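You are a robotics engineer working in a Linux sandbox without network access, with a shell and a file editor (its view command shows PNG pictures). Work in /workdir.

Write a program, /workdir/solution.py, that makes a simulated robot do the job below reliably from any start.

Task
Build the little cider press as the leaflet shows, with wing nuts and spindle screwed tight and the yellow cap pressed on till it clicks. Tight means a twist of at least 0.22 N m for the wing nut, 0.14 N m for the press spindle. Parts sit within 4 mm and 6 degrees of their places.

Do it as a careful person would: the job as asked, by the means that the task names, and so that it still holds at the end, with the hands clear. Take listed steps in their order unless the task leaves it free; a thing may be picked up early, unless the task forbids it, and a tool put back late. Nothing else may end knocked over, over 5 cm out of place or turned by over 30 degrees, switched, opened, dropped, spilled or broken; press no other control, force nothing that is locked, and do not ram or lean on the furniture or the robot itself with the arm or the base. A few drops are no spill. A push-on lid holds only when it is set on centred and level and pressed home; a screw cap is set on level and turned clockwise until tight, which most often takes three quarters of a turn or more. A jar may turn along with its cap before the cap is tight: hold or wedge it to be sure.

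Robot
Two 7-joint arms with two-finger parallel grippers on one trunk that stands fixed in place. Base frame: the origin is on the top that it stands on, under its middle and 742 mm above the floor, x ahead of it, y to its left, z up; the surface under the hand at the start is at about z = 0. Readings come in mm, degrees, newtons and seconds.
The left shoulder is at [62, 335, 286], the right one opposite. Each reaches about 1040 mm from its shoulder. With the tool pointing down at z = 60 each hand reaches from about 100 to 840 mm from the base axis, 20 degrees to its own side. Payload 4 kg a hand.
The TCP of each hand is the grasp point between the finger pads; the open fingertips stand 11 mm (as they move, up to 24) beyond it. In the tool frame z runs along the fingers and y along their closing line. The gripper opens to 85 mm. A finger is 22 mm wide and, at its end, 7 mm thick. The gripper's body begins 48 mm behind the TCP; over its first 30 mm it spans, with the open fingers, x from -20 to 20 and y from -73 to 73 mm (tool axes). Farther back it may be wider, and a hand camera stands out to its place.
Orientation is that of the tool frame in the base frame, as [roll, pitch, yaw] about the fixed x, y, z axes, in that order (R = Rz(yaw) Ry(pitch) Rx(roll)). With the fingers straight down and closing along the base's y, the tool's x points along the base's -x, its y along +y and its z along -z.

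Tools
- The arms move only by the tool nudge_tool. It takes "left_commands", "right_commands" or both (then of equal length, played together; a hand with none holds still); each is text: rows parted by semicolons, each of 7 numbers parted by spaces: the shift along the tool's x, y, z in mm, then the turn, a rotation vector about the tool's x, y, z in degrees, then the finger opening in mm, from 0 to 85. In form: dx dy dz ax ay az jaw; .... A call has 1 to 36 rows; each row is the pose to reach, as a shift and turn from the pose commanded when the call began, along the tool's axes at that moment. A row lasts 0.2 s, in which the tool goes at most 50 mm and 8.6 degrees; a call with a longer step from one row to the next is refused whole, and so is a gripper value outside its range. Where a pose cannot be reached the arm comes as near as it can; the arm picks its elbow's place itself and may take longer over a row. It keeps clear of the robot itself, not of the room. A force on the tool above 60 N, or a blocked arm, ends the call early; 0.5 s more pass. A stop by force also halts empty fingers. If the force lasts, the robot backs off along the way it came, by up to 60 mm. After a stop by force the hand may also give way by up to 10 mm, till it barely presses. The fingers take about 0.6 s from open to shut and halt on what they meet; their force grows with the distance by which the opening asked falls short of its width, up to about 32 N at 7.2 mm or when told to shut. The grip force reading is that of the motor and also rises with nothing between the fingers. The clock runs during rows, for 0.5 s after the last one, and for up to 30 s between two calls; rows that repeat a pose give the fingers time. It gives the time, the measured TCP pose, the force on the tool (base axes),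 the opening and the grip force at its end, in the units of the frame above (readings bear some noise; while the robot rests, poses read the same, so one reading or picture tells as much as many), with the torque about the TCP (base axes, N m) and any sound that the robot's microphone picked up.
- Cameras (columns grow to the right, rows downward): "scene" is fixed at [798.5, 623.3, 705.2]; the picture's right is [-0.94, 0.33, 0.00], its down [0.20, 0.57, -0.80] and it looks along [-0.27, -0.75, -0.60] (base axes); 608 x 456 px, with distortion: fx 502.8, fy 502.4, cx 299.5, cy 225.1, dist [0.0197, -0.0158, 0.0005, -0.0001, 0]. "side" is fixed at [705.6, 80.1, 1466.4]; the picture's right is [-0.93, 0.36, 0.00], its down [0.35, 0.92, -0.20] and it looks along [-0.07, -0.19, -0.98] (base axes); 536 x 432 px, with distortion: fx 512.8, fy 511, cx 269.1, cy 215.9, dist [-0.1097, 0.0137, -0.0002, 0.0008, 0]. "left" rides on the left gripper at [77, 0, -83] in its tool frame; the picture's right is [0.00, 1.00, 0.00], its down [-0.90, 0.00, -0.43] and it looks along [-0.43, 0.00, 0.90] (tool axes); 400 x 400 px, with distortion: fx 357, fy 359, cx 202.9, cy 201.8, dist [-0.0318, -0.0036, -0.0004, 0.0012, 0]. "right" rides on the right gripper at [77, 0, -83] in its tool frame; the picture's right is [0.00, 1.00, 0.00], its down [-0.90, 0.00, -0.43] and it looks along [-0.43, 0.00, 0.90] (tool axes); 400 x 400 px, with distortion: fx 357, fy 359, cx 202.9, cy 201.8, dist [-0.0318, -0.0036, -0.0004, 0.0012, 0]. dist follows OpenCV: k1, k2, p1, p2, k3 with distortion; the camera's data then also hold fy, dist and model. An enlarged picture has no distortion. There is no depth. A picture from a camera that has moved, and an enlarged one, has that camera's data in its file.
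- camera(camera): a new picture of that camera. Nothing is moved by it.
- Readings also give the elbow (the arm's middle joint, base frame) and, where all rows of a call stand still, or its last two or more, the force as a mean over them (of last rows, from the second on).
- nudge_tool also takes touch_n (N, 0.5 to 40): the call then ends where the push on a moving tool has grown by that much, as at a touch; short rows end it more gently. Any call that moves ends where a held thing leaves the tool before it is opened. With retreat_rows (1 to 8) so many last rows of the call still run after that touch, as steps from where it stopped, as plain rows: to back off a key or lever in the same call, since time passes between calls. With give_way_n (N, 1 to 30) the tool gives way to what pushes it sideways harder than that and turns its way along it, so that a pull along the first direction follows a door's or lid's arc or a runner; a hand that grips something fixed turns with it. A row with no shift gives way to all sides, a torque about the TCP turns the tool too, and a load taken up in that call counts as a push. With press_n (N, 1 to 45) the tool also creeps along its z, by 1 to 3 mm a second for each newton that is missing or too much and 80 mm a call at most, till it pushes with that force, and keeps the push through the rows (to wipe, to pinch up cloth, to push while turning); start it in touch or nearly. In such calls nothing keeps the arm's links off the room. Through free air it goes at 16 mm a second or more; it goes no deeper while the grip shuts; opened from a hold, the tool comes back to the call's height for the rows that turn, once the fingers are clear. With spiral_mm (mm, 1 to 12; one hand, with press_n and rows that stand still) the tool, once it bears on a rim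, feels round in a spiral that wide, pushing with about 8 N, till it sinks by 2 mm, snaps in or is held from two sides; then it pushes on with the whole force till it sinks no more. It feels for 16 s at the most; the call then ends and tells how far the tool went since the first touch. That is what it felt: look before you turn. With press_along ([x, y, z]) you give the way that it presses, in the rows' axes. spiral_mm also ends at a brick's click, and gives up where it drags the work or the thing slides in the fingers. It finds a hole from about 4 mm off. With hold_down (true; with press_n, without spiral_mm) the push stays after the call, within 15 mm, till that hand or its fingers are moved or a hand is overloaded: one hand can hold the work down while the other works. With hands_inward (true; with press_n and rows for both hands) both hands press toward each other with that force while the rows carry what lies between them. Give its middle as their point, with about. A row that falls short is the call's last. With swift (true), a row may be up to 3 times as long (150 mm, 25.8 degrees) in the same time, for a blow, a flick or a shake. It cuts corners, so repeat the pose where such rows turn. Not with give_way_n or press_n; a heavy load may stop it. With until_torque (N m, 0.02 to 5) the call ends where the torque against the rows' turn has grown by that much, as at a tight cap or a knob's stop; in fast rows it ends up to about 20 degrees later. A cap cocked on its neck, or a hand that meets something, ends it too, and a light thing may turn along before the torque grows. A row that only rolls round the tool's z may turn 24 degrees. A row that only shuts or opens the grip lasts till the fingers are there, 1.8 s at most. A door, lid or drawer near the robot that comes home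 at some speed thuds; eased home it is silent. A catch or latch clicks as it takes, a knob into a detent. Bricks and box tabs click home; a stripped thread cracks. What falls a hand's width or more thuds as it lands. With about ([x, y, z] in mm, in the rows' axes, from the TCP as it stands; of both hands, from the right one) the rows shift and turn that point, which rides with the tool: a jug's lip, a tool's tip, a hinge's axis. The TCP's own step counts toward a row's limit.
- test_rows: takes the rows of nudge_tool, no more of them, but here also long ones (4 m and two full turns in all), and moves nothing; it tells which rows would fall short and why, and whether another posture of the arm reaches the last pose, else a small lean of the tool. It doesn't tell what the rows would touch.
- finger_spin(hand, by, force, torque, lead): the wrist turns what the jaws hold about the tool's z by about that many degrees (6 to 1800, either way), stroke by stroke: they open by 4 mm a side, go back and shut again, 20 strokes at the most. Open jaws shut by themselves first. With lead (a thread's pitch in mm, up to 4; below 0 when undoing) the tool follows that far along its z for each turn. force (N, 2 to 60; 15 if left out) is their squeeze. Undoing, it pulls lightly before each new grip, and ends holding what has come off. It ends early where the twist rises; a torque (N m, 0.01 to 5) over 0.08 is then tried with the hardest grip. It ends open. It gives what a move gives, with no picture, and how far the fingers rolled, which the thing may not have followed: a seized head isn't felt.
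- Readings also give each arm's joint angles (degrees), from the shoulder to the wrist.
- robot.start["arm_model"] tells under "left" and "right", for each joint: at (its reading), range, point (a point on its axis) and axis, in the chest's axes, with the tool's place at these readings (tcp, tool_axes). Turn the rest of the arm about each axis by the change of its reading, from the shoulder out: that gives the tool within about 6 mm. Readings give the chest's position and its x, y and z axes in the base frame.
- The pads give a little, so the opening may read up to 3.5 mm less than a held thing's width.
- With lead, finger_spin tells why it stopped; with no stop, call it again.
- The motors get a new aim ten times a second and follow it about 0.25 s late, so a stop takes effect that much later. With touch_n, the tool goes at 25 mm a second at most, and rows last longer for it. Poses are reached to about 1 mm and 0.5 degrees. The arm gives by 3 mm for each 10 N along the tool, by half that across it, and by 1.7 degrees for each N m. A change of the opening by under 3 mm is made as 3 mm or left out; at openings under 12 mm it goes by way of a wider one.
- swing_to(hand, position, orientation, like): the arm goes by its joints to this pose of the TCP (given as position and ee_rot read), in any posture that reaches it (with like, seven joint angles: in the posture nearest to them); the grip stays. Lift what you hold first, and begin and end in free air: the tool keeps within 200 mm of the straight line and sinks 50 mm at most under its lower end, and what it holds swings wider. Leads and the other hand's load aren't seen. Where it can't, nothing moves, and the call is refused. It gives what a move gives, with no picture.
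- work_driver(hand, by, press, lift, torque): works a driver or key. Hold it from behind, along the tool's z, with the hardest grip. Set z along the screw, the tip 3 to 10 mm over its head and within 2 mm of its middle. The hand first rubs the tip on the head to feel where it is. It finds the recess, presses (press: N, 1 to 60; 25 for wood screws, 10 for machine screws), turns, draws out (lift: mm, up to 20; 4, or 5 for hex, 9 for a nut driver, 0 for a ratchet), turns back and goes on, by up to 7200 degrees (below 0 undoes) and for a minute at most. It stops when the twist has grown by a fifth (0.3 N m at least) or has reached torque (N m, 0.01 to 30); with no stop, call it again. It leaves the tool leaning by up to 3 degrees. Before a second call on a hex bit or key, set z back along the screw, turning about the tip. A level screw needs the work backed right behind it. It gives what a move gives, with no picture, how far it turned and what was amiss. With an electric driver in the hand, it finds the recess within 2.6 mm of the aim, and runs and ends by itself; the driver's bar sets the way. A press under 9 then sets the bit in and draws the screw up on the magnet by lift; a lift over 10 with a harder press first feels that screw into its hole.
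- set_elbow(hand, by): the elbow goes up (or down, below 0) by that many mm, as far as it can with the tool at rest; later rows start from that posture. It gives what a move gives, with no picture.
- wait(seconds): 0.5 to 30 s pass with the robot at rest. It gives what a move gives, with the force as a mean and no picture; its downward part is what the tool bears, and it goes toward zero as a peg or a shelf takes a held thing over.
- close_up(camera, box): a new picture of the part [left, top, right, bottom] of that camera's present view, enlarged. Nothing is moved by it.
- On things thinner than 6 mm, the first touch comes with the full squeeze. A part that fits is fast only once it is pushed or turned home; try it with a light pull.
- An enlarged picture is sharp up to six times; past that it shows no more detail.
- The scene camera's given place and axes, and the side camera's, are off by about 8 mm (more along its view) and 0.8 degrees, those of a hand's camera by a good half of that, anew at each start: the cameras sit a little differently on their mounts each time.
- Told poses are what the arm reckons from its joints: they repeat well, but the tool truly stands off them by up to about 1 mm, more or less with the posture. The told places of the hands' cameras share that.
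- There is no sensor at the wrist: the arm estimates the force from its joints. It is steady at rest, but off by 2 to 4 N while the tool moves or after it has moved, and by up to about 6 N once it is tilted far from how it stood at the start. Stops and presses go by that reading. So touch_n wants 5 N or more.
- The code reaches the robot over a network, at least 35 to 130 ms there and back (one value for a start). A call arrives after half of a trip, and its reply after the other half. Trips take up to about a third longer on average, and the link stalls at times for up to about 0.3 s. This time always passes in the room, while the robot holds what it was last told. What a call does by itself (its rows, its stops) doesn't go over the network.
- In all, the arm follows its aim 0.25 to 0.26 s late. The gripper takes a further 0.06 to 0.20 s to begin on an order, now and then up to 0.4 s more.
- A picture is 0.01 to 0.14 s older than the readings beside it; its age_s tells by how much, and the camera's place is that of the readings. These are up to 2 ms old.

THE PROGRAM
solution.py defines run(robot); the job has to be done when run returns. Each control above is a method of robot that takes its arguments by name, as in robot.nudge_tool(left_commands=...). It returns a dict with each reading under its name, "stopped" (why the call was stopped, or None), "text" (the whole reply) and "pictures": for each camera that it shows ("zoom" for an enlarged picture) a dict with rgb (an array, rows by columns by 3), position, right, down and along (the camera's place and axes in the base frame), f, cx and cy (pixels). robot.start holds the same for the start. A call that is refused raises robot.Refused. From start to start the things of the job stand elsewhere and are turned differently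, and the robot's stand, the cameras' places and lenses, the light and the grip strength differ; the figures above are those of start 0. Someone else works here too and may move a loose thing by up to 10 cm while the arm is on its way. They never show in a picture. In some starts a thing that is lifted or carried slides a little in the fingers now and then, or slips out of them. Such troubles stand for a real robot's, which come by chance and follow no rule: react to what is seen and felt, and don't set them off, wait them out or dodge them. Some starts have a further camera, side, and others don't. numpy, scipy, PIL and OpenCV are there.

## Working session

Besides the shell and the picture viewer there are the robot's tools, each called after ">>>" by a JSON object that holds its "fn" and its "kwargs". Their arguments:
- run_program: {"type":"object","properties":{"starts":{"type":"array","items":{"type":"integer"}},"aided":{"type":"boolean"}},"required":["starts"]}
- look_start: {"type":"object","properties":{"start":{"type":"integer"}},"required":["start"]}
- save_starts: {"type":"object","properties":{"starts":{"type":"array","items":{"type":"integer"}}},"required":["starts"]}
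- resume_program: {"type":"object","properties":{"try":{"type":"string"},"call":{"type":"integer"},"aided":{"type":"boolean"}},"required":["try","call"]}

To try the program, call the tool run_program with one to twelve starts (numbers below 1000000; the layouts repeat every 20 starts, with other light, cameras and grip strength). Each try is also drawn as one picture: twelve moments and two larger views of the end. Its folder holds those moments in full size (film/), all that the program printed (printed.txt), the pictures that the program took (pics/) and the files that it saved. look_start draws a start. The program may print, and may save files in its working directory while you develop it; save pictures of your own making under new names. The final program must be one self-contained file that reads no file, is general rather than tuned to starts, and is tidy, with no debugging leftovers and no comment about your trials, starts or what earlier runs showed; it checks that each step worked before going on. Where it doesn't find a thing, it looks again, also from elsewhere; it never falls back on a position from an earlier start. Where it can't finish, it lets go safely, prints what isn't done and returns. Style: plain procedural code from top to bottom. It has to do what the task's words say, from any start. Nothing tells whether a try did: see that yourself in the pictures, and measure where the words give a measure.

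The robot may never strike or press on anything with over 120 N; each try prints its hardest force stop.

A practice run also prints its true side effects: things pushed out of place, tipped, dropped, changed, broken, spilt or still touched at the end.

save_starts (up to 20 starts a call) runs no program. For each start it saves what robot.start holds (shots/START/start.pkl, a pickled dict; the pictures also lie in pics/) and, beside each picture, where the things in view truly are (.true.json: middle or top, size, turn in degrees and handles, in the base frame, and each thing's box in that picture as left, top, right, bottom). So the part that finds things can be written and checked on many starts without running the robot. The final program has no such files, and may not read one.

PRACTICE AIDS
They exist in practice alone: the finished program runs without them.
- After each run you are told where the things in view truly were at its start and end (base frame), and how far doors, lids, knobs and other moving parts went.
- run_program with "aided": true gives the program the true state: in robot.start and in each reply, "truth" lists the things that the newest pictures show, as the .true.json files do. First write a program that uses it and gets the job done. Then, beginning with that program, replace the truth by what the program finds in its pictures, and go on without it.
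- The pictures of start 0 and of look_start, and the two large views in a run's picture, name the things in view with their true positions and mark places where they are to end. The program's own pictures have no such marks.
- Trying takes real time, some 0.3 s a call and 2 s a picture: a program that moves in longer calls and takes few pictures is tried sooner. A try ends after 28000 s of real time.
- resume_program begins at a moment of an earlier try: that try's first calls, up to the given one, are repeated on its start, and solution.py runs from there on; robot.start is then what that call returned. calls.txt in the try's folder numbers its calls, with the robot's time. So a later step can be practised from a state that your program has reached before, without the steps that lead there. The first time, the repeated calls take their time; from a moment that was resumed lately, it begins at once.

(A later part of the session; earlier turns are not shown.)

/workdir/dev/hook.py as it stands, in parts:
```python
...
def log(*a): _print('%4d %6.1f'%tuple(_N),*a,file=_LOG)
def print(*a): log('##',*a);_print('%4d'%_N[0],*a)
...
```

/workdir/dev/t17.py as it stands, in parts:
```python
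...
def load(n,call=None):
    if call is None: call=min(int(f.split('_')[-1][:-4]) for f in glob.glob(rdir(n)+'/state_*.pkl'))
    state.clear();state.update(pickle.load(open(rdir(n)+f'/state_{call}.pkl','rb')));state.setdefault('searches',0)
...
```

```bash
cd /workdir; for s in 16 17 8 9 14; do echo "--- $s"; awk '/===== cap/{f=1} f' runs/024_start$s/log.txt | head -30 | cut -c1-260; done
```

```text
--- 16
 735 1263.9 ===== cap real 2256
 735 1263.9 plan cap 12 goals left w22/48 grip [  0.   -0.   26.1  90.    0.  180. ] tool [750.1 305.6  38.1 -44.1   0.  180. ] joints [53.4, 21.8, 27.3, 85.7, -10.1, 75.0, -69.6] 
 738 1269.8 inspect left cap [ 748.8  305.2   12.  -134.1   -0.     0. ] d [ 1.3 -0.7  0.   0.  -0.  -0. ] v[117] q0.77 0.20 0.77 
 742 1274.2 inspect left cap [ 748.6  305.5   12.  -134.1    0.     0. ] d [-0.1 -0.3  0.   0.   0.  -0. ] v[118] q0.65 0.65 0.12 
 748 1285.7 measure_hold left cap w 22.1 d [-1.2 -0.   2.1 -0.1 -1.9 -0. ] free [-1.2 -0.   2.1 -0.1 -1.9 -0. ] v[119] q0.65 0.78 0.73 0.47 0.69 0.56 
 751 1289.0   send feel<insert left 5 [ 432.    71.2  248.7  -44.8    1.5 -179.9] e [ 0.3 -0.1 -2.8  0.1  0.3 -0.1] F [-0.8  2.8  5.7] T [-0.28 -0.25  0.1 ] w 22.1   [38.9, 23.5, 5.9, 87.8, -2.1, 70.3, 12.1]
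 751 1289.0 let_go cap in press frame [ -0.5   0.2 224.    0.1   0.2   0.4]
 752 1290.8   send set_jaw<let_go left 2 [432.   71.2 248.8 -44.8   1.7 180. ] e [ 0.3 -0.1 -2.9  0.   0.1 -0.1] F [-0.5  2.1 -0.3] T [-0.29 -0.16  0.22] w 30.7   [38.9, 23.6, 5.9, 87.6, -2.1, 70.6, 12.1]
 756 1294.5 locate left cap [0.  0.1 3.9 0.3 0.1 0. ] v[120] q0.89 0.88 0.84 
 757 1295.9   send press_on<mount left 1 [ 431.4   71.7  286.6  -35.3    0.1 -179.9] e [-0.4 -0.1 -0.3  0.1 -0.1 -0.2] F [-0.4  1.7  0. ] T [-0.25  0.08  0.15] w 0.0   
 758 1296.7   send press_on<mount left 1 [ 432.    71.6  270.9  -35.3    0.2 -179.9] e [ 0.1 -0.4  0.4  0.1 -0.2 -0.2] F [-0.1  2.9 -0.3] T [-0.45  0.    0.1 ] w 0.0   
 759 1298.0   send feel<press_on left 5 [ 431.1   71.   263.8  -35.3    0.2 -179.9] e [ -0.3   0.6 -12.5   0.1  -0.2  -0.2] F [-0.1  1.5  0.9] T [-0.16 -0.07  0.09] w 0.0 stopped in row 4 (left hand): touch  
 760 1299.3   send press_on<mount left 4 [ 431.3   71.   263.7  -35.8    0.1 -179.9] e [-0.1  0.6 -1.9  0.1 -0.1  0.3] F [-1.3  1.   4. ] T [-0.06  0.03  0.11] w 0.0   
 761 1300.6   send press_on<mount left 4 [ 431.4   71.   263.5  -35.8    0.  -179.9] e [-0.   0.5 -3.7  0.1  0.   0.3] F [-2.1  1.6  7.6] T [-0.03  0.07  0.12] w 0.0   [39.5, 21.7, 6.8, 87.6, -2.5, 70.8, 3.5]
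 762 1302.0   send press_on<mount left 4 [ 431.4   71.   263.4  -35.8    0.  -179.9] e [-0.   0.5 -5.6  0.1  0.   0.3] F [-3.   2.1 11.1] T [0.   0.1  0.12] w 0.0   [39.5, 21.6, 6.8, 87.7, -2.5, 70.8, 3.5]
 763 1303.3   send press_on<mount left 4 [ 431.1   71.4  262.8  -35.8    0.  -179.9] e [-0.5  0.4 -7.   0.1  0.   0.3] F [-3.3  3.6 13.6] T [-0.17  0.3   0.08] w 0.0  {'heard': 'snap'} [39.5, 21.7, 6.7, 87.9, -2.5, 70.6, 3.5]
 765 1308.7 ## The press is built.
 765 1308.7 end real 2328
--- 17
 739 1244.9 ===== cap real 2173
 739 1244.9 plan cap 12 goals left w22/48 grip [  0.    0.   26.1  90.    0.  180. ] tool [750.7 305.   38.1 -46.4   0.  180. ] joints [38.9, 21.0, 6.1, 84.8, -2.3, 74.4, -77.5] 
 742 1250.7 inspect left cap [ 749.5  304.7   12.  -136.4    0.     0. ] d [ 1.1 -0.5  0.   0.   0.  -0. ] v[118] q0.80 0.80 0.22 
 746 1255.1 inspect left cap [ 749.1  304.9   12.  -136.4    0.     0. ] d [ 0.2 -0.4  0.   0.   0.   0. ] v[119] q0.60 0.60 0.16 
 752 1266.6 measure_hold left cap w 21.9 d [-0.9 -0.1  1.9 -0.1 -1.8 -0. ] free [-0.9 -0.1  1.9 -0.1 -1.8 -0. ] v[120] q0.63 0.83 0.81 0.76 0.80 0.50 
 755 1270.1   send feel<insert left 5 [431.6  71.5 249.4 -44.8   1.5 180. ] e [ 0.2 -0.5 -3.4  0.   0.2 -0.1] F [ 2.4 -0.9  3.2] T [0.04 0.21 0.05] w 21.9 stopped in row 5 (left hand): touch  
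 755 1270.1 let_go cap in press frame [ -0.5  -0.2 224.1   0.3   0.1   0.3]
 760 1275.0 locate left cap [-0.5 -0.   3.4  0.3  0.1 -0. ] v[121] q0.83 0.83 0.80 
 761 1276.3   send press_on<mount left 1 [ 430.9   71.3  286.1  -36.     0.1 -179.9] e [-0.4  0.   0.2  0.1 -0.1  0.4] F [ 1.3 -1.2  0.7] T [0.26 0.11 0.08] w 0.0   
 762 1277.1   send press_on<mount left 1 [ 431.2   70.9  271.3  -35.4    0.1 -179.9] e [ 0.1  0.2  0.   0.1 -0.1 -0.2] F [ 1.8 -1.2  0.8] T [0.17 0.18 0.21] w 0.0   
 763 1278.4   send feel<press_on left 5 [ 431.3   71.   264.2  -35.5    0.1 -179.9] e [  0.1   0.  -12.9   0.1  -0.1  -0.1] F [ 1.6 -1.7  2.7] T [0.3  0.19 0.16] w 0.0 stopped in row 4 (left hand): touch  
 764 1279.8   send press_on<mount left 4 [ 431.4   70.8  264.1  -35.5    0.  -179.8] e [ 0.3  0.1 -1.9  0.2 -0.  -0.1] F [ 1.3 -1.8  5.8] T [0.36 0.18 0.18] w 0.0   
 765 1281.1   send press_on<mount left 4 [ 431.6   70.6  264.   -35.5   -0.1 -179.8] e [ 0.6  0.2 -3.8  0.2  0.1 -0.1] F [ 0.5 -1.1  9.5] T [0.37 0.22 0.16] w 0.0   [26.8, 22.4, -11.7, 87.1, 4.9, 70.9, -3.8]
 766 1282.4   send press_on<mount left 4 [ 431.6   70.6  263.9  -35.5   -0.1 -179.8] e [ 0.6  0.2 -5.7  0.2  0.1 -0.1] F [-0.5 -0.6 13. ] T [0.42 0.24 0.16] w 0.0   [26.8, 22.4, -11.7, 87.1, 4.9, 70.9, -3.8]
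 767 1283.8   send press_on<mount left 4 [ 431.6   70.7  263.8  -35.5   -0.2 -179.9] e [ 0.5  0.1 -7.6  0.1  0.2 -0.1] F [-1.2 -1.1 16.7] T [0.35 0.23 0.16] w 0.0   [26.7, 22.3, -11.8, 87.3, 4.8, 70.7, -3.7]
 768 1285.1   send press_on<mount left 4 [ 431.6   70.7  263.8  -35.5   -0.3 -179.9] e [ 0.5  0.1 -9.6  0.1  0.3 -0.1] F [-2.  -0.6 20.2] T [0.4  0.29 0.16] w 0.0   [26.7, 22.3, -11.8, 87.4, 4.8, 70.6, -3.7]
 769 1286.5   send press_on<mount left 4 [ 431.6   70.6  263.7  -35.5   -0.4 -179.8] e [  0.6   0.2 -11.5   0.2   0.4  -0.1] F [-2.8  0.  23.8] T [0.43 0.31 0.18] w 0.0   [26.7, 22.2, -11.8, 87.4, 4.9, 70.5, -3.7]
 770 1287.8   send press_on<mount left 4 [ 431.5   70.7  262.6  -35.5   -0.3 -179.8] e [  0.5   0.1 -12.4   0.2   0.3  -0.1] F [-3.7  0.5 26.7] T [0.55 0.35 0.2 ] w 0.0  {'heard': 'snap'} [26.7, 22.3, -11.8, 87.6, 4.9, 70.3, -3.7]
 772 1293.3 ## The press is built.
 772 1293.3 end real 2261
--- 8
 812 1382.0 ===== cap real 2659
 812 1382.0 plan cap 12 goals left w22/48 grip [  0.    0.   26.1  90.    0.  180. ] tool [750.5 304.6  38.1 -44.3   0.  180. ] joints [24.5, 22.1, -15.2, 84.5, 6.0, 74.3, -93.2] 
 815 1387.9 inspect left cap [ 749.8  304.6   12.  -134.3    0.     0. ] d [ 0.5 -0.5  0.   0.   0.  -0. ] v[118] q0.81 0.81 0.15 
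 819 1393.1 inspect left cap [ 749.6  304.7   12.  -134.3    0.     0. ] d [ 0.1 -0.3  0.   0.   0.  -0. ] v[119] q0.79 0.79 0.20 
 825 1404.7 measure_hold left cap w 21.8 d [-0.1 -0.   0.3  0.  -0.1  0. ] free [-0.9 -0.   1.7  0.1 -1.4  0. ] v[120] q0.68 0.79 0.79 0.76 0.58 0.52 
 827 1407.5   send feel<insert left 5 [431.8  70.4 248.3  15.2  -0.1 180. ] e [ 0.2 -0.  -2.9  0.   0.  -0.1] F [-0.8 -0.4  0.9] T [-0.12 -0.03 -0.12] w 21.8 stopped in row 5 (left hand): touch  
 827 1407.5 let_go cap in press frame [  0.3   0.3 222.1  60.2  -0.    0.2]
 832 1413.7 locate left cap [-0.   0.2  2.2  0.1 -0.1 -0. ] v[121] q0.90 0.90 0.87 
 833 1415.2   send press_on<mount left 1 [431.4  70.3 286.2 -35.9   0.1 179.9] e [-0.2  0.   0.1 -0.1 -0.1  0.3] F [-0.4  0.2  0.9] T [-0.02 -0.08 -0.01] w 0.0   
 834 1416.1   send press_on<mount left 1 [431.3  70.1 271.3 -35.9   0.1 179.8] e [-0.1  0.2  0.  -0.2 -0.1  0.3] F [ 0.4 -0.5 -0.5] T [0.04 0.06 0.11] w 0.0   
 835 1417.4   send feel<press_on left 5 [431.   70.2 264.1 -35.4   0.1 179.9] e [ -0.4   0.3 -12.8  -0.1  -0.1  -0.2] F [-0.9  0.1  0.8] T [ 0.04 -0.02  0.  ] w 0.0 stopped in row 4 (left hand): touch  
 836 1418.7   send press_on<mount left 4 [431.2  70.  264.  -35.4   0.  179.9] e [-0.1  0.3 -1.9 -0.1  0.  -0.2] F [-1.6  0.8  4.7] T [ 0.08 -0.02 -0.03] w 0.0   
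 837 1420.1   send press_on<mount left 4 [431.2  70.  263.9 -35.4  -0.1 179.9] e [-0.1  0.3 -3.8 -0.1  0.1 -0.2] F [-2.3  1.6  8.5] T [ 0.08 -0.01 -0.04] w 0.0   [12.7, 25.5, -33.3, 86.5, 14.3, 72.3, -12.4]
 838 1421.5   send press_on<mount left 4 [431.3  69.9 263.8 -35.4  -0.1 180. ] e [ 0.   0.3 -5.7  0.   0.1 -0.2] F [-3.1  2.4 12.2] T [ 0.12  0.03 -0.04] w 0.0   [12.8, 25.4, -33.2, 86.5, 14.3, 72.2, -12.5]
 839 1422.8   send press_on<mount left 4 [431.3  69.9 263.7 -35.4  -0.1 180. ] e [ 0.   0.3 -7.6  0.   0.1 -0.2] F [-3.9  3.1 15.9] T [ 0.13  0.06 -0.03] w 0.0   [12.8, 25.4, -33.2, 86.6, 14.3, 72.1, -12.5]
 840 1424.2   send press_on<mount left 4 [431.3  69.8 263.6 -35.3  -0.2 180. ] e [ 0.1  0.4 -9.5  0.   0.2 -0.3] F [-4.7  3.8 19.6] T [ 0.18  0.08 -0.04] w 0.0   [12.8, 25.4, -33.2, 86.7, 14.3, 72.1, -12.5]
 841 1425.5   send press_on<mount left 4 [ 431.2   69.6  263.6  -35.3   -0.2 -179.9] e [  0.1   0.6 -11.5   0.1   0.2  -0.3] F [-5.4  4.4 23.1] T [ 0.2   0.12 -0.04] w 0.0   [12.9, 25.4, -33.2, 86.7, 14.4, 72.0, -12.6]
 842 1426.9   send press_on<mount left 4 [431.1  70.1 262.6 -35.4  -0.1 180. ] e [ -0.3   0.3 -12.5   0.    0.1  -0.2] F [-7.7  4.6 24.2] T [0.27 0.01 0.  ] w 0.0  {'heard': 'snap'} [12.8, 25.4, -33.2, 86.8, 14.3, 71.9, -12.5]
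 844 1432.7 ## The press is built.
 844 1432.7 end real 2748
--- 9
 810 1406.6 ===== cap real 2446
 810 1406.6 plan cap 12 goals left w22/48 grip [  0.    0.   26.1  30.    0.  180. ] tool [515.3 245.8  38.1 -60.8   0.  180. ] joints [3.6, 15.0, 35.4, 86.0, -8.8, 81.7, 9.9] 
 814 1417.1 inspect left cap [515.6 245.8  12.  -90.8  -0.    0. ] d [-0.1  0.2  0.   0.  -0.   0. ] v[135] q0.95 0.95 0.26 
 818 1420.8 inspect left cap [515.3 246.   12.  -90.8  -0.    0. ] d [-0.2 -0.3  0.   0.  -0.  -0. ] v[136] q0.84 0.84 0.20 
 824 1432.0 measure_hold left cap w 21.6 d [-1.6  0.3  2.4  0.2 -1.9  0. ] free [-1.6  0.3  2.4  0.2 -1.9  0. ] v[137] q0.49 0.71 0.55 0.63 0.70 0.61 
 827 1435.4   send feel<insert left 5 [ 455.9 -142.9  255.7 -119.9    1.9 -179.8] e [-0.3  0.2 -9.7  0.  -0.   0. ] F [0.3 2.2 0.8] T [-0.36  0.13  0.11] w 21.6 stopped in row 5 (left hand): touch  
 830 1437.2 measure_hold left cap w 21.6 d [-0.   0.1  0.   0.  -0.  -0. ] free [-0.1  0.1  0.1  0.1 -0.1 -0. ] v[138] q0.74 0.74 0.59 0.58 0.52 0.69 
 832 1439.9   send feel<insert left 5 [ 455.8 -143.8  254.4 -119.8    1.9 -179.8] e [ 0.6 -0.2 -8.5  0.  -0.  -0. ] F [ 0.5  0.7 -0.7] T [-0.09  0.21  0.11] w 21.6 stopped in row 5 (left hand): touch  
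 835 1441.7 measure_hold left cap w 21.6 d [-0.  0.  0.  0. -0. -0.] free [-0.   0.   0.1  0.  -0.1 -0. ] v[139] q0.71 0.71 0.54 0.59 0.50 0.49 
 837 1444.4   send feel<insert left 5 [ 457.  -143.4  255.8 -119.8    1.9 -179.6] e [-0.4 -0.3 -9.8  0.2  0.  -0. ] F [0.8 1.8 0.8] T [-0.23  0.26  0.19] w 21.6 stopped in row 5 (left hand): touch  
 840 1446.5 measure_hold left cap w 21.6 d [-0.  0.  0.  0. -0. -0.] free [-0.   0.   0.1 -0.  -0.2  0. ] v[140] q0.72 0.72 0.60 0.61 0.49 0.56 
 842 1449.4   send feel<insert left 5 [ 455.  -143.5  248.2 -119.8    1.8 -179.6] e [ 1.  -0.3 -2.3  0.1  0.1 -0. ] F [1.8 1.6 2.4] T [-0.38  0.38  0.21] w 21.6 stopped in row 5 (left hand): touch  
 842 1449.4 let_go cap in press frame [  0.5  -0.6 224.5 -59.8  -0.    0.2]
 845 1457.4   send travel<park left 21 [ 443.9  432.8  332.     9.2    0.3 -179.7] e [ 2.7 -0.   0.3  0.3 -0.1  0.2] F [0.5 1.2 0.4] T [-0.19  0.12  0.14] w 85.2   [8.8, 12.8, 30.4, 88.7, -6.2, 80.5, 12.9]
 849 1463.4 locate right cap [-0.1 -0.7  2.9  0.   0.2 -0. ] v[141] q0.59 0.58 0.55 
 850 1464.8   send press_on<mount right 1 [ 455.4 -144.3  286.6   25.9    0.1  180. ] e [-0.1 -0.5 -0.3 -0.  -0.1 -0.1] F [-0.3 -1.1  1.9] T [ 0.08 -0.18  0.02] w 0.0   
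 851 1465.6   send press_on<mount right 1 [ 455.6 -144.4  271.9   25.9    0.1  180. ] e [ 0.1 -0.3 -0.6 -0.  -0.1 -0.1] F [ 0.5 -0.4  1.1] T [-0.19  0.11 -0.05] w 0.0   
 852 1467.0   send feel<press_on right 5 [ 455.6 -144.3  263.9   26.     0.1  180. ] e [  0.1  -0.4 -12.6  -0.   -0.1  -0.2] F [ 0.6 -0.7  1.7] T [-0.16 -0.01  0.11] w 0.0 stopped in row 4 (right hand): touch  
 853 1468.3   send press_on<mount right 4 [ 455.9 -144.4  263.8   25.9    0.  -179.9] e [ 0.3 -0.1 -1.9  0.1 -0.  -0.1] F [ 0.2 -0.7  5.2] T [-0.2  -0.01  0.13] w 0.0   
 854 1469.7   send press_on<mount right 4 [ 456.5 -144.5  263.8   26.    -0.1 -179.9] e [ 0.8  0.2 -3.9  0.1  0.1 -0.2] F [-0.5 -0.8  9.5] T [-0.2   0.03  0.11] w 0.0   [71.4, 35.8, 78.3, 92.1, -35.5, 81.5, 36.2]
 855 1471.0   send press_on<mount right 4 [ 456.5 -144.8  263.7   26.    -0.2 -179.8] e [ 0.7  0.5 -5.8  0.2  0.2 -0.2] F [-0.4 -0.3 13.3] T [-0.18  0.03  0.13] w 0.0   [71.5, 35.7, 78.3, 92.3, -35.5, 81.3, 36.3]
 856 1472.4   send press_on<mount right 4 [ 456.5 -144.7  263.6   25.9   -0.3 -179.9] e [ 0.7  0.4 -7.7  0.1  0.3 -0.1] F [-0.9 -1.3 17.3] T [-0.23  0.05  0.15] w 0.0   [71.5, 35.6, 78.3, 92.3, -35.5, 81.2, 36.3]
 857 1473.9   send press_on<mount right 4 [ 456.  -144.7  262.6   26.    -0.1 -179.7] e [ 0.3  0.2 -8.7  0.3  0.1 -0.2] F [-3.4 -0.9 20. ] T [-0.2   0.15  0.19] w 0.0  {'heard': 'snap'} [71.3, 35.7, 78.1, 92.4, -35.6, 81.2, 36.3]
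 859 1479.1 ## The press is built.
 859 1479.1 end real 2566
--- 14
 729 1309.2 ===== cap real 2253
 729 1309.2 plan cap 12 goals left w22/48 grip [  0.    0.   26.1  30.    0.  180. ] tool [465.7 295.2  38.1 -55.9   0.  180. ] joints [-14.3, 13.8, 11.3, 85.5, -2.6, 80.9, 3.4] 
 733 1319.7 inspect left cap [465.1 295.3  12.  -85.9  -0.    0. ] d [-0.1 -0.6  0.   0.  -0.  -0. ] v[116] q0.94 0.94 0.22 
 737 1323.6 inspect left cap [464.8 295.7  12.  -85.9  -0.    0. ] d [-0.4 -0.3  0.  -0.  -0.   0. ] v[117] q0.81 0.82 0.18 
 743 1334.7 measure_hold left cap w 21.4 d [-1.7 -0.   2.6 -0.1 -1.7 -0. ] free [-1.7 -0.   2.6 -0.1 -1.7 -0. ] v[118] q0.58 0.75 0.71 0.58 0.55 0.48 
 746 1338.3   send feel<insert left 5 [405.8 -94.9 248.2 -60.1   1.4 179.8] e [ 0.7 -0.5 -2.5 -0.1  0.3  0.1] F [-1.9 -0.7  6. ] T [ 0.15 -0.11  0.03] w 21.4   [44.8, 36.9, -11.8, 65.9, 7.2, 79.3, 4.4]
 746 1338.3 let_go cap in press frame [  1.2   1.4 224.7  -0.1  -0.3   0.1]
 747 1339.9   send set_jaw<let_go left 2 [405.8 -94.9 248.2 -60.1   1.4 179.8] e [ 0.7 -0.5 -2.5 -0.1  0.3  0.1] F [-1.8 -0.9  1.8] T [ 0.16 -0.1   0.03] w 30.7   [44.8, 36.9, -11.8, 65.9, 7.2, 79.2, 4.4]
 753 1352.9 locate right cap [-0.5 -0.2  1.8  0.1  0.1 -0. ] v[119] q0.80 0.80 0.78 
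 754 1354.4   send press_on<mount right 1 [405.5 -96.  286.   34.9   0.1 179.9] e [-0.1 -0.   0.3 -0.1 -0.1 -0.1] F [-1.  -1.4 -2. ] T [ 0.11 -0.2   0.06] w 0.0   
 755 1355.2   send press_on<mount right 1 [405.3 -96.3 270.9  34.9   0.1 179.9] e [-0.4  0.1  0.4 -0.1 -0.1 -0.1] F [ 0.2 -1.4  0.9] T [ 0.19 -0.09  0.15] w 0.0   
 756 1356.6   send feel<press_on right 5 [405.6 -96.1 264.1  34.9   0.1 179.9] e [ -0.1   0.1 -12.8  -0.1  -0.1  -0.1] F [-0.3 -0.9  1. ] T [-0.03 -0.19  0.11] w 0.0 stopped in row 4 (right hand): touch  
 757 1358.0   send press_on<mount right 4 [405.8 -96.  264.1  34.9   0.  179.9] e [ 0.2  0.1 -2.  -0.1  0.  -0.1] F [-0.6 -1.2  4.3] T [-0.04 -0.15  0.11] w 0.0   
 758 1359.4   send press_on<mount right 4 [405.9 -95.9 264.   34.9   0.  179.9] e [ 0.4  0.1 -3.9 -0.1  0.  -0.1] F [-1.5 -2.   8.2] T [-0.08 -0.13  0.11] w 0.0   [16.5, 19.1, -23.8, 93.4, 8.2, 69.2, -7.1]
 759 1360.8   send press_on<mount right 4 [405.9 -96.  263.9  34.9  -0.1 179.9] e [ 0.3  0.2 -5.8 -0.1  0.1 -0.1] F [-2.3 -2.7 12.1] T [-0.09 -0.11  0.12] w 0.0   [16.5, 19.1, -23.8, 93.5, 8.3, 69.1, -7.2]
 760 1362.2   send press_on<mount right 4 [406.  -96.  263.8  34.9  -0.1 179.8] e [ 0.4  0.2 -7.7 -0.2  0.1 -0.1] F [-3.1 -3.4 16. ] T [-0.12 -0.1   0.12] w 0.0   [16.5, 19.1, -23.8, 93.5, 8.3, 69.0, -7.2]
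 761 1363.7   send press_on<mount right 4 [406.  -95.9 263.7  34.9  -0.2 179.8] e [ 0.5  0.1 -9.6 -0.2  0.2 -0.1] F [-4.  -4.1 19.8] T [-0.1  -0.08  0.12] w 0.0   [16.5, 19.0, -23.8, 93.6, 8.3, 68.9, -7.2]
 762 1365.1   send press_on<mount right 4 [406.1 -95.9 263.6  34.9  -0.2 179.8] e [  0.5   0.2 -11.5  -0.2   0.2  -0.1] F [-4.6 -4.7 23.3] T [-0.15 -0.02  0.12] w 0.0   [16.5, 19.0, -23.7, 93.6, 8.3, 68.9, -7.2]
 763 1366.5   send press_on<mount right 4 [405.7 -96.1 262.4  34.9  -0.2 179.8] e [  0.1   0.1 -12.3  -0.2   0.2  -0.1] F [-5.3 -5.6 26.1] T [-0.13 -0.02  0.15] w 0.0  {'heard': 'snap'} [16.6, 19.0, -23.7, 93.8, 8.4, 68.7, -7.2]
 765 1372.3 ## The press is built.
 765 1372.3 end real 2353
```

```bash
cd /workdir; cat > dev/st.py <<'E'
import sys,re,glob,collections
for d in sorted(sum([glob.glob(f'runs/{r}_start*') for r in sys.argv[1:]],[])):
    L=open(d+'/log.txt').read().splitlines();cur=None;out=[];n=0;calls=[]
    for l in L:
        m=re.match(r'\s*(\d+)\s+\S+ ===== (\w+)',l)
        if m: out.append([m[2],0,int(m[1])])
        if 'measure_hold' in l and out: out[-1][1]+=1
    print(d[5:],' '.join(f'{n[:3]}{k}' for n,k,_ in out),'calls',L[-1].split()[0])
E
python3 dev/st.py 024; grep -h "##" runs/024_start*/log.txt | cut -c1-120; python3 - <<'E'
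import json,glob
f=sorted(glob.glob('shots/0/pics/*.true.json'))
for x in f[:4]:
    d=json.load(open(x))
    for t in (d if isinstance(d,list) else d.get('things',d)):
        if 'cap' in str(t) or 'nut' in str(t): print(x,t)
E
```

```text
024_start12 sta1 sta1 sta1 sta1 sta1 sta1 sta1 sta1 sta1 sta1 hoo1 pla1 blo1 bea1 nut1 nut1 spi1 han1 cap5 cap0 calls 1294
024_start14 sta1 sta1 sta1 sta1 sta1 sta1 sta1 sta1 sta1 sta1 hoo1 pla1 blo1 bea1 nut1 nut1 spi1 han1 cap1 calls 765
024_start16 sta1 sta1 sta1 sta1 sta1 sta1 sta1 sta1 sta1 sta1 hoo1 pla1 blo1 bea1 nut1 nut2 spi1 han1 cap1 calls 765
024_start17 sta2 sta1 sta1 sta1 sta1 sta1 sta1 sta1 sta1 sta1 hoo1 pla1 blo1 bea1 nut1 nut1 spi0 spi1 han1 cap1 calls 772
024_start18 sta1 sta1 sta1 sta1 sta1 sta1 sta1 sta1 sta1 sta1 hoo1 pla1 blo1 bea1 nut1 nut0 nut1 spi1 han1 cap1 cap0 calls 1327
024_start19 sta1 sta1 sta1 sta1 sta1 sta1 sta1 sta1 sta1 sta1 hoo1 pla1 blo1 bea1 nut1 nut1 spi1 han1 cap11 cap5 calls 901
024_start8 sta1 sta1 sta1 sta1 sta1 sta1 sta1 sta1 sta1 sta1 hoo1 pla1 blo1 bea1 nut1 nut1 spi1 han1 cap1 calls 844
024_start9 sta1 sta1 sta1 sta0 sta1 sta1 sta1 sta1 sta1 sta1 sta1 hoo1 pla1 blo0 blo1 bea1 nut1 nut1 spi0 spi1 han1 cap4 calls 859
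 797 1332.8 ## Trying again: the cap did not click.
1292 2292.6 ## Stopped: the cap could not be mounted.
1294 2304.3 ## Not done: cap.
 765 1372.3 ## The press is built.
 765 1308.7 ## The press is built.
 626 1062.3 ## Trying again: the spindle has shifted.
 772 1293.3 ## The press is built.
 538  933.5 ## Trying again: the nut slipped out of the fingers.
 815 1443.2 ## Trying again: the cap did not click.
1326 2465.5 ## Stopped: the cap could not be mounted.
1327 2474.9 ## Not done: cap.
 822 1400.7 ## Trying again: the cap does not go in.
 901 1522.6 ## The press is built.
 844 1432.7 ## The press is built.
 198  344.2 ## Trying again: the stave slipped out of the fingers.
 416  678.1 ## Trying again: the block slipped out of the fingers.
 696 1204.9 ## Trying again: the spindle has shifted.
 859 1479.1 ## The press is built.
shots/0/pics/000_left.true.json {'name': 'wing nut', 'centre': [605.0, 130.0, 24.0], 'size': [44.0, 20.0, 23.0], 'yaw': 90.0, 'tilt': 0, 'foot_top_z': [12.0, 35.0], 'box': [295, 160, 339, 182]}
shots/0/pics/000_right.true.json {'name': 'wing nut', 'centre': [605.0, 130.0, 24.0], 'size': [44.0, 20.0, 23.0], 'yaw': 90.0, 'tilt': 0, 'foot_top_z': [12.0, 35.0]}
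shots/0/pics/000_scene.true.json {'name': 'wing nut', 'centre': [605.0, 130.0, 24.0], 'size': [44.0, 20.0, 23.0], 'yaw': 90.0, 'tilt': 0, 'foot_top_z': [12.0, 35.0], 'box': [303, 345, 315, 370]}
shots/0/pics/000_side.true.json {'name': 'wing nut', 'centre': [605.0, 130.0, 24.0], 'size': [44.0, 20.0, 23.0], 'yaw': 90.0, 'tilt': 0, 'foot_top_z': [12.0, 35.0], 'box': [308, 315, 316, 330]}
```

```bash
cd /workdir; for s in 8 9 12 14 16 17 18 19; do echo "--- $s"; awk '/===== nut/{f=1} /===== cap/{f=0} f' runs/024_start$s/log.txt | grep -E "locate|tighten \(|let_go [a-z]+ in|measure_hold" | cut -c1-150; done
```

```text
--- 8
 439  721.7 measure_hold left nut w 20.0 d [-0.   0.   0.4  0.1 -0.   0.3] free [-1.3  0.1  2.5  0.3 -1.6  0.9] v[99] q0.76 0.81 0.81 0.80 0.78 0.79 
 441  724.7 let_go nut in press frame [-108.    -0.2  199.4 -119.9    0.    -0.1]
 446  733.1 locate left nut [ 0.3 -0.   9.4 -0.1  0.   0.7] v[100] q0.87 0.87 0.87 0.87 0.87 0.87 0.15 
 519  879.6 tighten ('left', -0.055) True 
 524  884.1 locate left nut [  0.1  -0.1   0.1   0.1   0.2 153. ] v[101] q0.82 0.82 0.81 0.81 0.45 0.45 0.29 
 537  906.5 measure_hold left nut w 20.0 d [ 0.  -0.1  0.6 -0.1 -0.2  0.3] free [-0.2 -0.1  1.  -0.2 -0.6  0.4] v[104] q0.88 0.84 0.84 0.84 0.84 0.79 
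 539  909.2 let_go nut in press frame [107.9   0.2 199.6 120.6  -0.3   0.2]
 545  922.7 locate right nut [-0.   0.1  9.6  0.2  0.   1.1] v[105] q0.83 0.83 0.82 0.82 0.49 0.83 0.08 
 613 1052.8 tighten ('right', 0.02) True 
 618 1057.6 locate right nut [ -0.1   0.   -0.4  -0.   -0.5 150.6] v[106] q0.76 0.78 0.74 0.75 0.42 0.75 0.27 
 631 1083.1 measure_hold left spindle w 31.4 d [ 0.3  0.1 -0.   0.  -0.1  0. ] free [ 1.1  0.  -1.2  0.  -0.3 -0.8] v[109] q0.71 0.72 0.72 0.69 0.54 0
 633 1087.9 let_go spindle in press frame [  0.7   0.6 144.6   2.   -0.1  -0.1]
 638 1095.5 locate left spindle [ 0.2 -0.3 10.2  0.2 -0.4  6.7] v[110] q0.72 0.72 0.67 0.74 0.72 0.73 0.19 
 676 1154.3 tighten ('left', 0.02) False 
 681 1162.7 locate left spindle [ 0.3 -0.2  8.4 -0.1 -0.5 45.7] v[111] q0.75 0.74 0.75 0.75 0.74 0.70 0.15 
 754 1296.4 tighten ('left', -0.015) False 
 760 1307.6 locate left spindle [ 0.2 -0.2 -0.5  0.2 -0.4  4.2] v[112] q0.71 0.71 0.70 0.68 0.72 0.64 0.71 
 787 1346.2 tighten ('left', -0.015) True 
 793 1356.8 locate left spindle [ 0.3 -0.2 -0.2  0.1 -0.5  6.1] v[113] q0.73 0.70 0.70 0.71 0.73 0.74 0.71 
 806 1375.1 measure_hold left handle w 24.1 d [ 0.   0.  -0.5  0.1 -0.  -0. ] free [ 2.1 -0.  -3.9 -0.3  1.2 -0. ] v[116] q0.74 0.74 0.76 0.74 0.77 0.
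 808 1378.6 let_go handle in press frame [  0.4   0.4 205.3   7.9   0.1  -0. ]
 812 1382.0 locate left handle [ 0.1  0.2 -0.6 -0.2  0.2 -0.3] v[117] q0.74 0.74 0.74 
--- 9
 500  827.6 measure_hold left nut w 19.9 d [-0.2  0.3  0.2  0.  -0.1 -0.7] free [-0.6  0.3  0.8 -0.  -0.2 -1.3] v[117] q0.79 0.80 0.73 0.79 0.63 0.67 
 503  831.3 let_go nut in press frame [-107.9   -0.2  199.1  -90.1   -0.1    0. ]
 509  844.8 locate right nut [-0.1  0.  10.2 -0.3  0.2 -0.3] v[118] q0.95 0.95 0.95 0.94 0.94 0.95 0.08 
 589 1001.5 tighten ('right', 0.12) True 
 595 1011.1 locate right nut [ -0.2  -0.    0.9   0.4   0.1 158.6] v[119] q0.84 0.84 0.84 0.84 0.46 0.85 0.42 
 609 1039.6 measure_hold left nut w 19.9 d [-0.1  0.3  0.1  0.2 -0.2 -0.3] free [-0.3  0.4  0.9  0.3 -1.3 -0.5] v[122] q0.70 0.75 0.72 0.74 0.73 0.72 
 611 1042.7 let_go nut in press frame [ 108.     0.2  199.3 -150.5    0.4    0.4]
 618 1057.7 locate right nut [ 0.1 -0.1  9.3 -0.4 -0.2 -0.5] v[123] q0.83 0.85 0.82 0.84 0.48 0.83 0.06 
 687 1189.3 tighten ('right', 0.11) True 
 692 1194.3 locate right nut [  0.1  -0.1   0.9  -0.1   0.9 156.5] v[124] q0.82 0.81 0.80 0.83 0.81 0.41 0.34 
 708 1221.9 measure_hold left spindle w 31.9 d [-0.1  0.6 -0.4  0.4  0.3 -0. ] free [ 0.5  0.6 -1.3  0.7  0.3 -0. ] v[128] q0.73 0.74 0.72 0.74 0.71 0
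 710 1226.6 let_go spindle in press frame [ -1.3  -0.4 144.6  92.    0.5  -0. ]
 717 1241.1 locate right spindle [ 0.1 -0.2  9.6 -0.3 -0.1 -1.7] v[129] q0.85 0.85 0.83 0.85 0.85 0.81 0.11 
 785 1370.4 tighten ('right', 0.05) True 
 791 1381.3 locate right spindle [ 0.  -0.2 -0.4 -0.3  0.  -1.3] v[130] q0.80 0.80 0.79 0.81 0.80 0.80 0.81 
 804 1399.9 measure_hold right handle w 24.0 d [ 0.1  0.   0.3 -0.1  0.1 -0.2] free [ 2.9 -0.2 -2.1 -0.3 -0.7 -0.2] v[133] q0.71 0.73 0.77 0.80 0.76 0
 806 1403.2 let_go handle in press frame [ -0.6   0.8 206.4   0.4  -0.    0. ]
 810 1406.6 locate right handle [-0.1  0.4 -0.6 -0.3 -0.3 -0.3] v[134] q0.75 0.75 0.75 
--- 12
 441  726.6 measure_hold left nut w 20.0 d [-0.1  0.2  0.2  0.  -0.2 -0.3] free [-1.2  0.1  1.6 -0.2 -0.8 -0.8] v[99] q0.85 0.91 0.91 0.77 0.89 0.83 
 443  729.5 let_go nut in press frame [-108.2   -0.2  199.   -90.4    0.1    0. ]
 449  742.9 locate right nut [ 0.  -0.1  9.3 -0.2  0.2 -1.4] v[100] q0.92 0.92 0.92 0.92 0.91 0.91 0.17 
 517  877.1 tighten ('right', 0.12) True 
 523  886.4 locate right nut [  0.2   0.   -0.3   0.5  -0.3 162.8] v[101] q0.89 0.88 0.88 0.88 0.40 0.87 0.40 
 536  908.0 measure_hold right nut w 20.0 d [-0.1  0.2  0.2 -0.1 -0.2  0.5] free [-0.6  0.2  1.4  0.2 -1.3  0.7] v[104] q0.79 0.76 0.73 0.75 0.70 0.69
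 539  911.5 let_go nut in press frame [107.4  -0.1 199.2  90.    0.    0.1]
 544  918.8 locate right nut [-0.3  0.3  9.7 -0.2 -0.4 -0.4] v[105] q0.94 0.93 0.93 0.93 0.94 0.43 0.20 
 617 1057.5 tighten ('right', 0.17) True 
 622 1063.0 locate right nut [-0.4  0.2  0.3 -0.3 -0.3 70.7] v[106] q0.85 0.84 0.83 0.82 0.36 0.36 0.24 
 634 1082.2 measure_hold right spindle w 32.1 d [ 0.3  0.4 -0.1  0.9 -0.1 -0.1] free [ 2.4  0.4 -2.9  0.9 -0.5 -0.9] v[109] q0.61 0.63 0.62 0.63 0.54 
 637 1087.7 let_go spindle in press frame [  0.6  -0.  144.7   2.1  -0.5   0.1]
 642 1095.2 locate right spindle [ 0.5  0.  10.8 -0.2 -0.7 86.7] v[110] q0.81 0.79 0.82 0.80 0.81 0.74 0.13 
 712 1219.1 tighten ('right', 0.12) True 
 717 1224.0 locate right spindle [ 0.4 -0.   0.1  0.1 -0.6 -2.4] v[111] q0.79 0.79 0.79 0.78 0.77 0.78 0.79 
 730 1242.6 measure_hold right handle w 23.9 d [ 0.2  0.3  0.1 -0.   0.  -0.2] free [ 2.9  0.2 -3.4 -0.3  0.4 -0.1] v[114] q0.66 0.64 0.70 0.69 0.68 0
 732 1245.9 let_go handle in press frame [  0.3   0.3 206.2  -0.5   0.1  -0. ]
 736 1249.2 locate right handle [ 0.2  0.2 -0.4 -0.2 -0.2  0. ] v[115] q0.78 0.77 0.77 
--- 14
 434  745.8 measure_hold left nut w 20.1 d [-0.3 -0.   0.2  0.   0.1 -0.2] free [-1.5  0.   1.9  0.1 -0.5 -0.2] v[99] q0.84 0.86 0.86 0.81 0.78 0.72 
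 436  748.8 let_go nut in press frame [-108.5    0.2  199.1   -0.2    0.2   -0.1]
 441  757.0 locate left nut [ -0.2   0.1   9.4   0.6  -0.4 179.5] v[100] q0.89 0.88 0.89 0.88 0.88 0.89 0.10 
 510  894.1 tighten ('left', -0.03) True 
 516  904.1 locate left nut [ -0.1   0.   -0.1  -0.1  -0.1 159.1] v[101] q0.83 0.83 0.83 0.83 0.44 0.85 0.41 
 529  927.5 measure_hold left nut w 20.1 d [-0.2  0.1  0.2  0.2  0.2 -0.1] free [-1.   0.1  1.2  0.5 -0.  -0.1] v[104] q0.90 0.85 0.85 0.84 0.83 0.64 
 531  930.6 let_go nut in press frame [107.8   0.1 199.4 -59.9  -0.1   0.2]
 538  945.4 locate right nut [-0.2  0.   9.2 -0.2  0.2 -0.5] v[105] q0.95 0.95 0.95 0.95 0.95 0.95 0.10 
 608 1094.2 tighten ('right', 0.01) True 
 613 1102.0 locate right nut [ -0.1   0.   -0.5  -0.1  -0.2 160.9] v[106] q0.91 0.91 0.91 0.91 0.41 0.42 0.42 
 626 1126.6 measure_hold left spindle w 31.7 d [-0.1 -0.1 -0.2  0.2  0.3 -0. ] free [ 1.2 -0.1 -1.9  0.2  0.1 -1. ] v[109] q0.64 0.65 0.66 0.66 0.53 0
 628 1131.5 let_go spindle in press frame [ -0.2   0.1 144.7 -87.8  -0.1  -0.3]
 635 1146.6 locate right spindle [-0.2  0.5 11.   0.6  0.1  2. ] v[110] q0.81 0.81 0.83 0.81 0.82 0.83 0.12 
 705 1277.5 tighten ('right', 0.05) True 
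 710 1282.5 locate right spindle [-0.2  0.6 -0.2  0.7  0.1  2.4] v[111] q0.80 0.81 0.81 0.82 0.82 0.82 0.81 
 723 1302.1 measure_hold right handle w 24.1 d [ 4.2 -0.1 -3.7 -0.3 -0.2 -0. ] free [ 4.2 -0.1 -3.7 -0.3 -0.2 -0. ] v[114] q0.68 0.82 0.83 0.82 0.79 0
 725 1305.8 let_go handle in press frame [   2.1    0.6  202.4 -175.7   -0.1    0.1]
 729 1309.2 locate right handle [ 0.2  0.1 -2.   0.  -0.2  0.1] v[115] q0.77 0.77 0.77 
--- 16
 437  709.3 measure_hold left nut w 19.9 d [-0.2 -0.   0.3 -0.   0.1 -0.4] free [-1.5  0.1  2.5  0.1 -1.9 -0.5] v[99] q0.77 0.76 0.77 0.79 0.80 0.74 
 439  712.0 let_go nut in press frame [-108.2   -0.3  199.4 -120.5    0.    -0.1]
 444  720.4 locate left nut [-0.  -0.1 11.1 -0.3 -0.1 -1. ] v[100] q0.88 0.88 0.87 0.87 0.87 0.87 0.16 
 513  860.4 tighten ('left', 0.07) True 
 519  870.3 locate left nut [ -0.2  -0.3   1.3  -0.2   0.5 158.9] v[101] q0.83 0.83 0.83 0.85 0.84 0.83 0.47 
 532  891.9 measure_hold left nut w 19.9 d [-0.3 -0.1  0.4  0.1  0.  -0.6] free [-1.8 -0.   2.5  0.1 -1.1 -0.8] v[104] q0.78 0.79 0.76 0.76 0.78 0.73 
 537  896.2 measure_hold left nut w 19.9 d [-0.3 -0.   0.3 -0.  -0.  -0.3] free [-0.8  0.   1.  -0.  -0.5 -0.3] v[105] q0.80 0.81 0.80 0.76 0.67 0.67 
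 540  899.8 let_go nut in press frame [108.   -0.3 199.5  90.    0.2   0.1]
 546  913.5 locate right nut [ 0.1  0.3 10.4  0.2  0.1 -0.2] v[106] q0.78 0.78 0.77 0.77 0.44 0.43 0.04 
 616 1050.5 tighten ('right', 0.0) True 
 621 1055.8 locate right nut [ -0.    0.1   0.7   0.2  -0.3 156.8] v[107] q0.75 0.75 0.33 0.33 0.37 0.33 0.31 
 634 1081.2 measure_hold left spindle w 31.7 d [-0.1 -0.2 -0.2 -0.3 -0.1  0. ] free [-0.1 -0.2 -0.2 -0.4 -0.1  0.1] v[110] q0.58 0.58 0.58 0.41 0.56 0
 636 1086.0 let_go spindle in press frame [ -0.7  -0.1 144.9   1.8  -0.2   0.5]
 641 1094.3 locate left spindle [ 0.3 -0.1 11.7 -0.1 -0.3 -2.2] v[111] q0.81 0.81 0.80 0.81 0.81 0.80 0.14 
 711 1231.8 tighten ('left', 0.01) True 
 716 1238.5 locate left spindle [ 0.2 -0.3  0.8 -0.2 -0.3 87.2] v[112] q0.76 0.76 0.77 0.74 0.76 0.76 0.76 
 729 1257.0 measure_hold left handle w 24.0 d [-0.2  0.1  0.2 -0.   0.5  0.1] free [ 2.1  0.  -1.9  0.1 -0.2  0.1] v[115] q0.71 0.80 0.80 0.80 0.79 0.
 731 1260.5 let_go handle in press frame [ -0.3   0.  206.3  -0.6  -0.5  -0. ]
 735 1263.9 locate left handle [ 0.1  0.2 -0.  -0.1 -0.2  0.2] v[116] q0.79 0.79 0.79 
--- 17
 445  719.2 measure_hold left nut w 20.0 d [-0.2 -0.1  0.2  0.   0.  -0.3] free [-1.8 -0.   2.3 -0.1 -0.1 -0.3] v[100] q0.78 0.80 0.79 0.83 0.80 0.80 
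 447  722.0 let_go nut in press frame [-107.9   -0.6  198.9 -120.1   -0.2    0.2]
 452  730.2 locate left nut [ 0.1 -0.  10.  -0.3 -0.   1.6] v[101] q0.86 0.86 0.86 0.86 0.85 0.46 0.15 
 522  863.1 tighten ('left', 0.05) True 
 528  872.8 locate left nut [  0.2   0.    0.4   0.3   0.3 165.6] v[102] q0.87 0.87 0.87 0.87 0.46 0.87 0.39 
 541  894.9 measure_hold left nut w 20.0 d [-0.2 -0.   0.3  0.1 -0.1 -0.5] free [-0.8  0.   1.2  0.2 -0.3 -0.7] v[105] q0.83 0.85 0.84 0.76 0.86 0.83 
 543  897.8 let_go nut in press frame [107.7   0.2 199.  -60.3   0.2   0.1]
 549  911.4 locate right nut [-0.2 -0.2 10.  -0.3  0.2 -0.1] v[106] q0.80 0.80 0.80 0.79 0.80 0.81 0.08 
 617 1046.0 tighten ('right', 0.0) True 
 622 1050.7 locate right nut [  0.3   0.2  -0.8   0.5   0.2 151.6] v[107] q0.72 0.69 0.69 0.71 0.44 0.75 0.21 
 638 1078.9 measure_hold left spindle w 32.1 d [ 0.  -0.1 -0.1 -0.1  0.2 -0.1] free [ 0.9 -0.1 -1.5 -0.1  0.1 -0.3] v[111] q0.72 0.71 0.71 0.71 0.71 0
 640 1083.7 let_go spindle in press frame [ -0.4  -0.9 144.5  91.9   0.1   0.1]
 645 1090.4 locate left spindle [-0.2 -0.2 10.9 -0.3  0.3 87.6] v[112] q0.83 0.83 0.83 0.82 0.83 0.78 0.16 
 715 1213.0 tighten ('left', 0.0) True 
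 720 1219.9 locate left spindle [-0.2 -0.2  0.3 -0.4 -0.1 -2. ] v[113] q0.79 0.78 0.77 0.74 0.80 0.79 0.79 
 733 1238.3 measure_hold left handle w 24.0 d [-0.1  0.1  0.  -0.1  0.4 -0. ] free [ 2.4 -0.  -2.3  0.  -0.2  0. ] v[116] q0.69 0.80 0.75 0.73 0.74 0.
 735 1241.6 let_go handle in press frame [ -0.1   0.  206.    0.   -0.4  -0.2]
 739 1244.9 locate left handle [ 0.   0.2  0.4 -0.1  0.1 -0. ] v[117] q0.74 0.76 0.76 
--- 18
 446  764.1 measure_hold left nut w 20.0 d [-0.3 -0.1  0.2 -0.1  0.1 -0.7] free [-1.2 -0.   1.3  0.   0.5 -1.1] v[99] q0.76 0.79 0.76 0.81 0.70 0.76 
 448  767.2 let_go nut in press frame [-108.1   -0.3  199.4 -120.8   -0.1    0.1]
 454  780.8 locate right nut [-0.  -0.1  9.4 -0.2 -0.  -0.9] v[100] q0.90 0.91 0.91 0.91 0.89 0.48 0.16 
 523  913.4 tighten ('right', 0.13) True 
 528  918.2 locate right nut [ -0.   -0.1  -0.2   0.2   0.4 158.8] v[101] q0.77 0.76 0.76 0.76 0.76 0.41 0.34 
 578 1019.8 measure_hold right nut w 20.0 d [-0.   0.1  0.2  0.  -0.1 -0.3] free [ 0.1  0.1  0.1  0.1 -0.3 -0.4] v[113] q0.85 0.86 0.85 0.84 0.87 0.70
 580 1022.9 let_go nut in press frame [107.6  -0.4 199.6  89.7  -0.    0.1]
 585 1030.5 locate right nut [-0.2  0.2  9.8  0.1 -0.2 -0.4] v[114] q0.96 0.97 0.96 0.97 0.94 0.96 0.14 
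 654 1166.9 tighten ('right', 0.11) True 
 659 1175.4 locate right nut [ -0.1   0.    0.9  -0.2  -0.1 159.3] v[115] q0.90 0.90 0.89 0.89 0.90 0.42 0.40 
 671 1195.7 measure_hold right spindle w 31.6 d [ 0.1  0.5 -0.4  0.8 -0.  -0.1] free [ 1.   0.5 -1.7  1.  -0.2 -1.1] v[118] q0.68 0.69 0.69 0.69 0.68 
 674 1201.4 let_go spindle in press frame [  0.1  -0.7 144.6   2.3  -0.1  -0.4]
 679 1209.6 locate right spindle [ 0.3  0.  11.7 -0.1 -0.4 90.2] v[119] q0.81 0.81 0.81 0.82 0.82 0.81 0.14 
 749 1341.7 tighten ('right', 0.09) True 
 754 1346.7 locate right spindle [ 0.3  0.   0.4 -0.3 -0.3 90.7] v[120] q0.80 0.83 0.80 0.79 0.83 0.79 0.80 
 767 1366.3 measure_hold right handle w 24.0 d [-0.1  0.2 -0.1 -0.1  0.5 -0.1] free [ 0.3  0.2 -1.  -0.3  1.1 -0.2] v[123] q0.77 0.80 0.73 0.69 0.79 0
 769 1369.8 let_go handle in press frame [  0.5   0.4 206.3   2.6  -0.5  -0.1]
 773 1373.4 locate right handle [-0.   0.3  0.1 -0.1 -0.1  0. ] v[124] q0.76 0.76 0.75 
--- 19
 438  744.1 measure_hold left nut w 20.0 d [-0.3  0.3  0.2  0.1  0.1 -0.6] free [-1.4  0.1  1.6 -0.2 -0.2 -1. ] v[99] q0.74 0.81 0.79 0.79 0.78 0.74 
 440  747.1 let_go nut in press frame [-108.6    0.2  199.2  179.5   -0.1    0.1]
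 446  761.0 locate right nut [ 0.1 -0.1  9.2  0.3 -0.1  0.1] v[100] q0.79 0.78 0.46 0.42 0.79 0.43 0.10 
 529  914.3 tighten ('right', -0.17) False 
 535  924.6 locate right nut [ 0.2 -0.4  0.5 -0.2 -0.2 47.6] v[101] q0.80 0.79 0.80 0.79 0.79 0.80 0.17 
 543  938.1 tighten ('right', -0.17) True 
 548  945.1 locate right nut [  0.1  -0.2  -0.4  -0.1  -0.1 147.5] v[102] q0.81 0.80 0.80 0.38 0.81 0.41 0.15 
 561  967.9 measure_hold right nut w 20.0 d [-0.2 -0.   0.1  0.2 -0.2 -0.7] free [-0.7  0.1  0.7  0.5 -0.7 -1.4] v[105] q0.76 0.86 0.60 0.62 0.61 0.58
 564  971.8 let_go nut in press frame [108.1  -0.3 199.7 119.7  -0.3  -0.1]
 569  978.5 locate right nut [ 0.   0.1  9.1  0.2 -0.1 -2.2] v[106] q0.91 0.91 0.91 0.91 0.55 0.90 0.14 
 636 1122.7 tighten ('right', -0.13) True 
 641 1130.5 locate right nut [  0.2   0.    0.4  -0.3   0.1 149.2] v[107] q0.91 0.91 0.92 0.92 0.91 0.91 0.35 
 653 1150.2 measure_hold right spindle w 32.0 d [-0.  -0.5  0.2 -1.1  0.5 -0. ] free [ 0.9 -0.5 -1.2 -1.2  0.3  0.1] v[110] q0.65 0.66 0.43 0.48 0.33 
 656 1156.0 let_go spindle in press frame [   0.3    0.1  145.1 -177.9    0.2    0.2]
 661 1161.5 locate right spindle [-0.5  0.  10.4 -0.   0.7 -0.8] v[111] q0.80 0.82 0.82 0.80 0.80 0.81 0.10 
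 731 1291.6 tighten ('right', -0.15) True 
 736 1297.1 locate right spindle [-0.5  0.1 -0.5  0.   0.7 -0.9] v[112] q0.80 0.80 0.78 0.79 0.73 0.76 0.80 
 749 1316.8 measure_hold right handle w 24.0 d [-0.  -0.1 -0.  -0.   0.3  0. ] free [ 2.3 -0.  -1.7 -0.3 -1.1 -0.1] v[115] q0.69 0.79 0.76 0.77 0.71 0
 751 1320.3 let_go handle in press frame [  -0.1    0.4  206.5 -178.7    0.2    0.1]
 755 1324.2 locate right handle [-0.1 -0.  -1.   0.1  0.5  0.1] v[116] q0.77 0.74 0.73 
```

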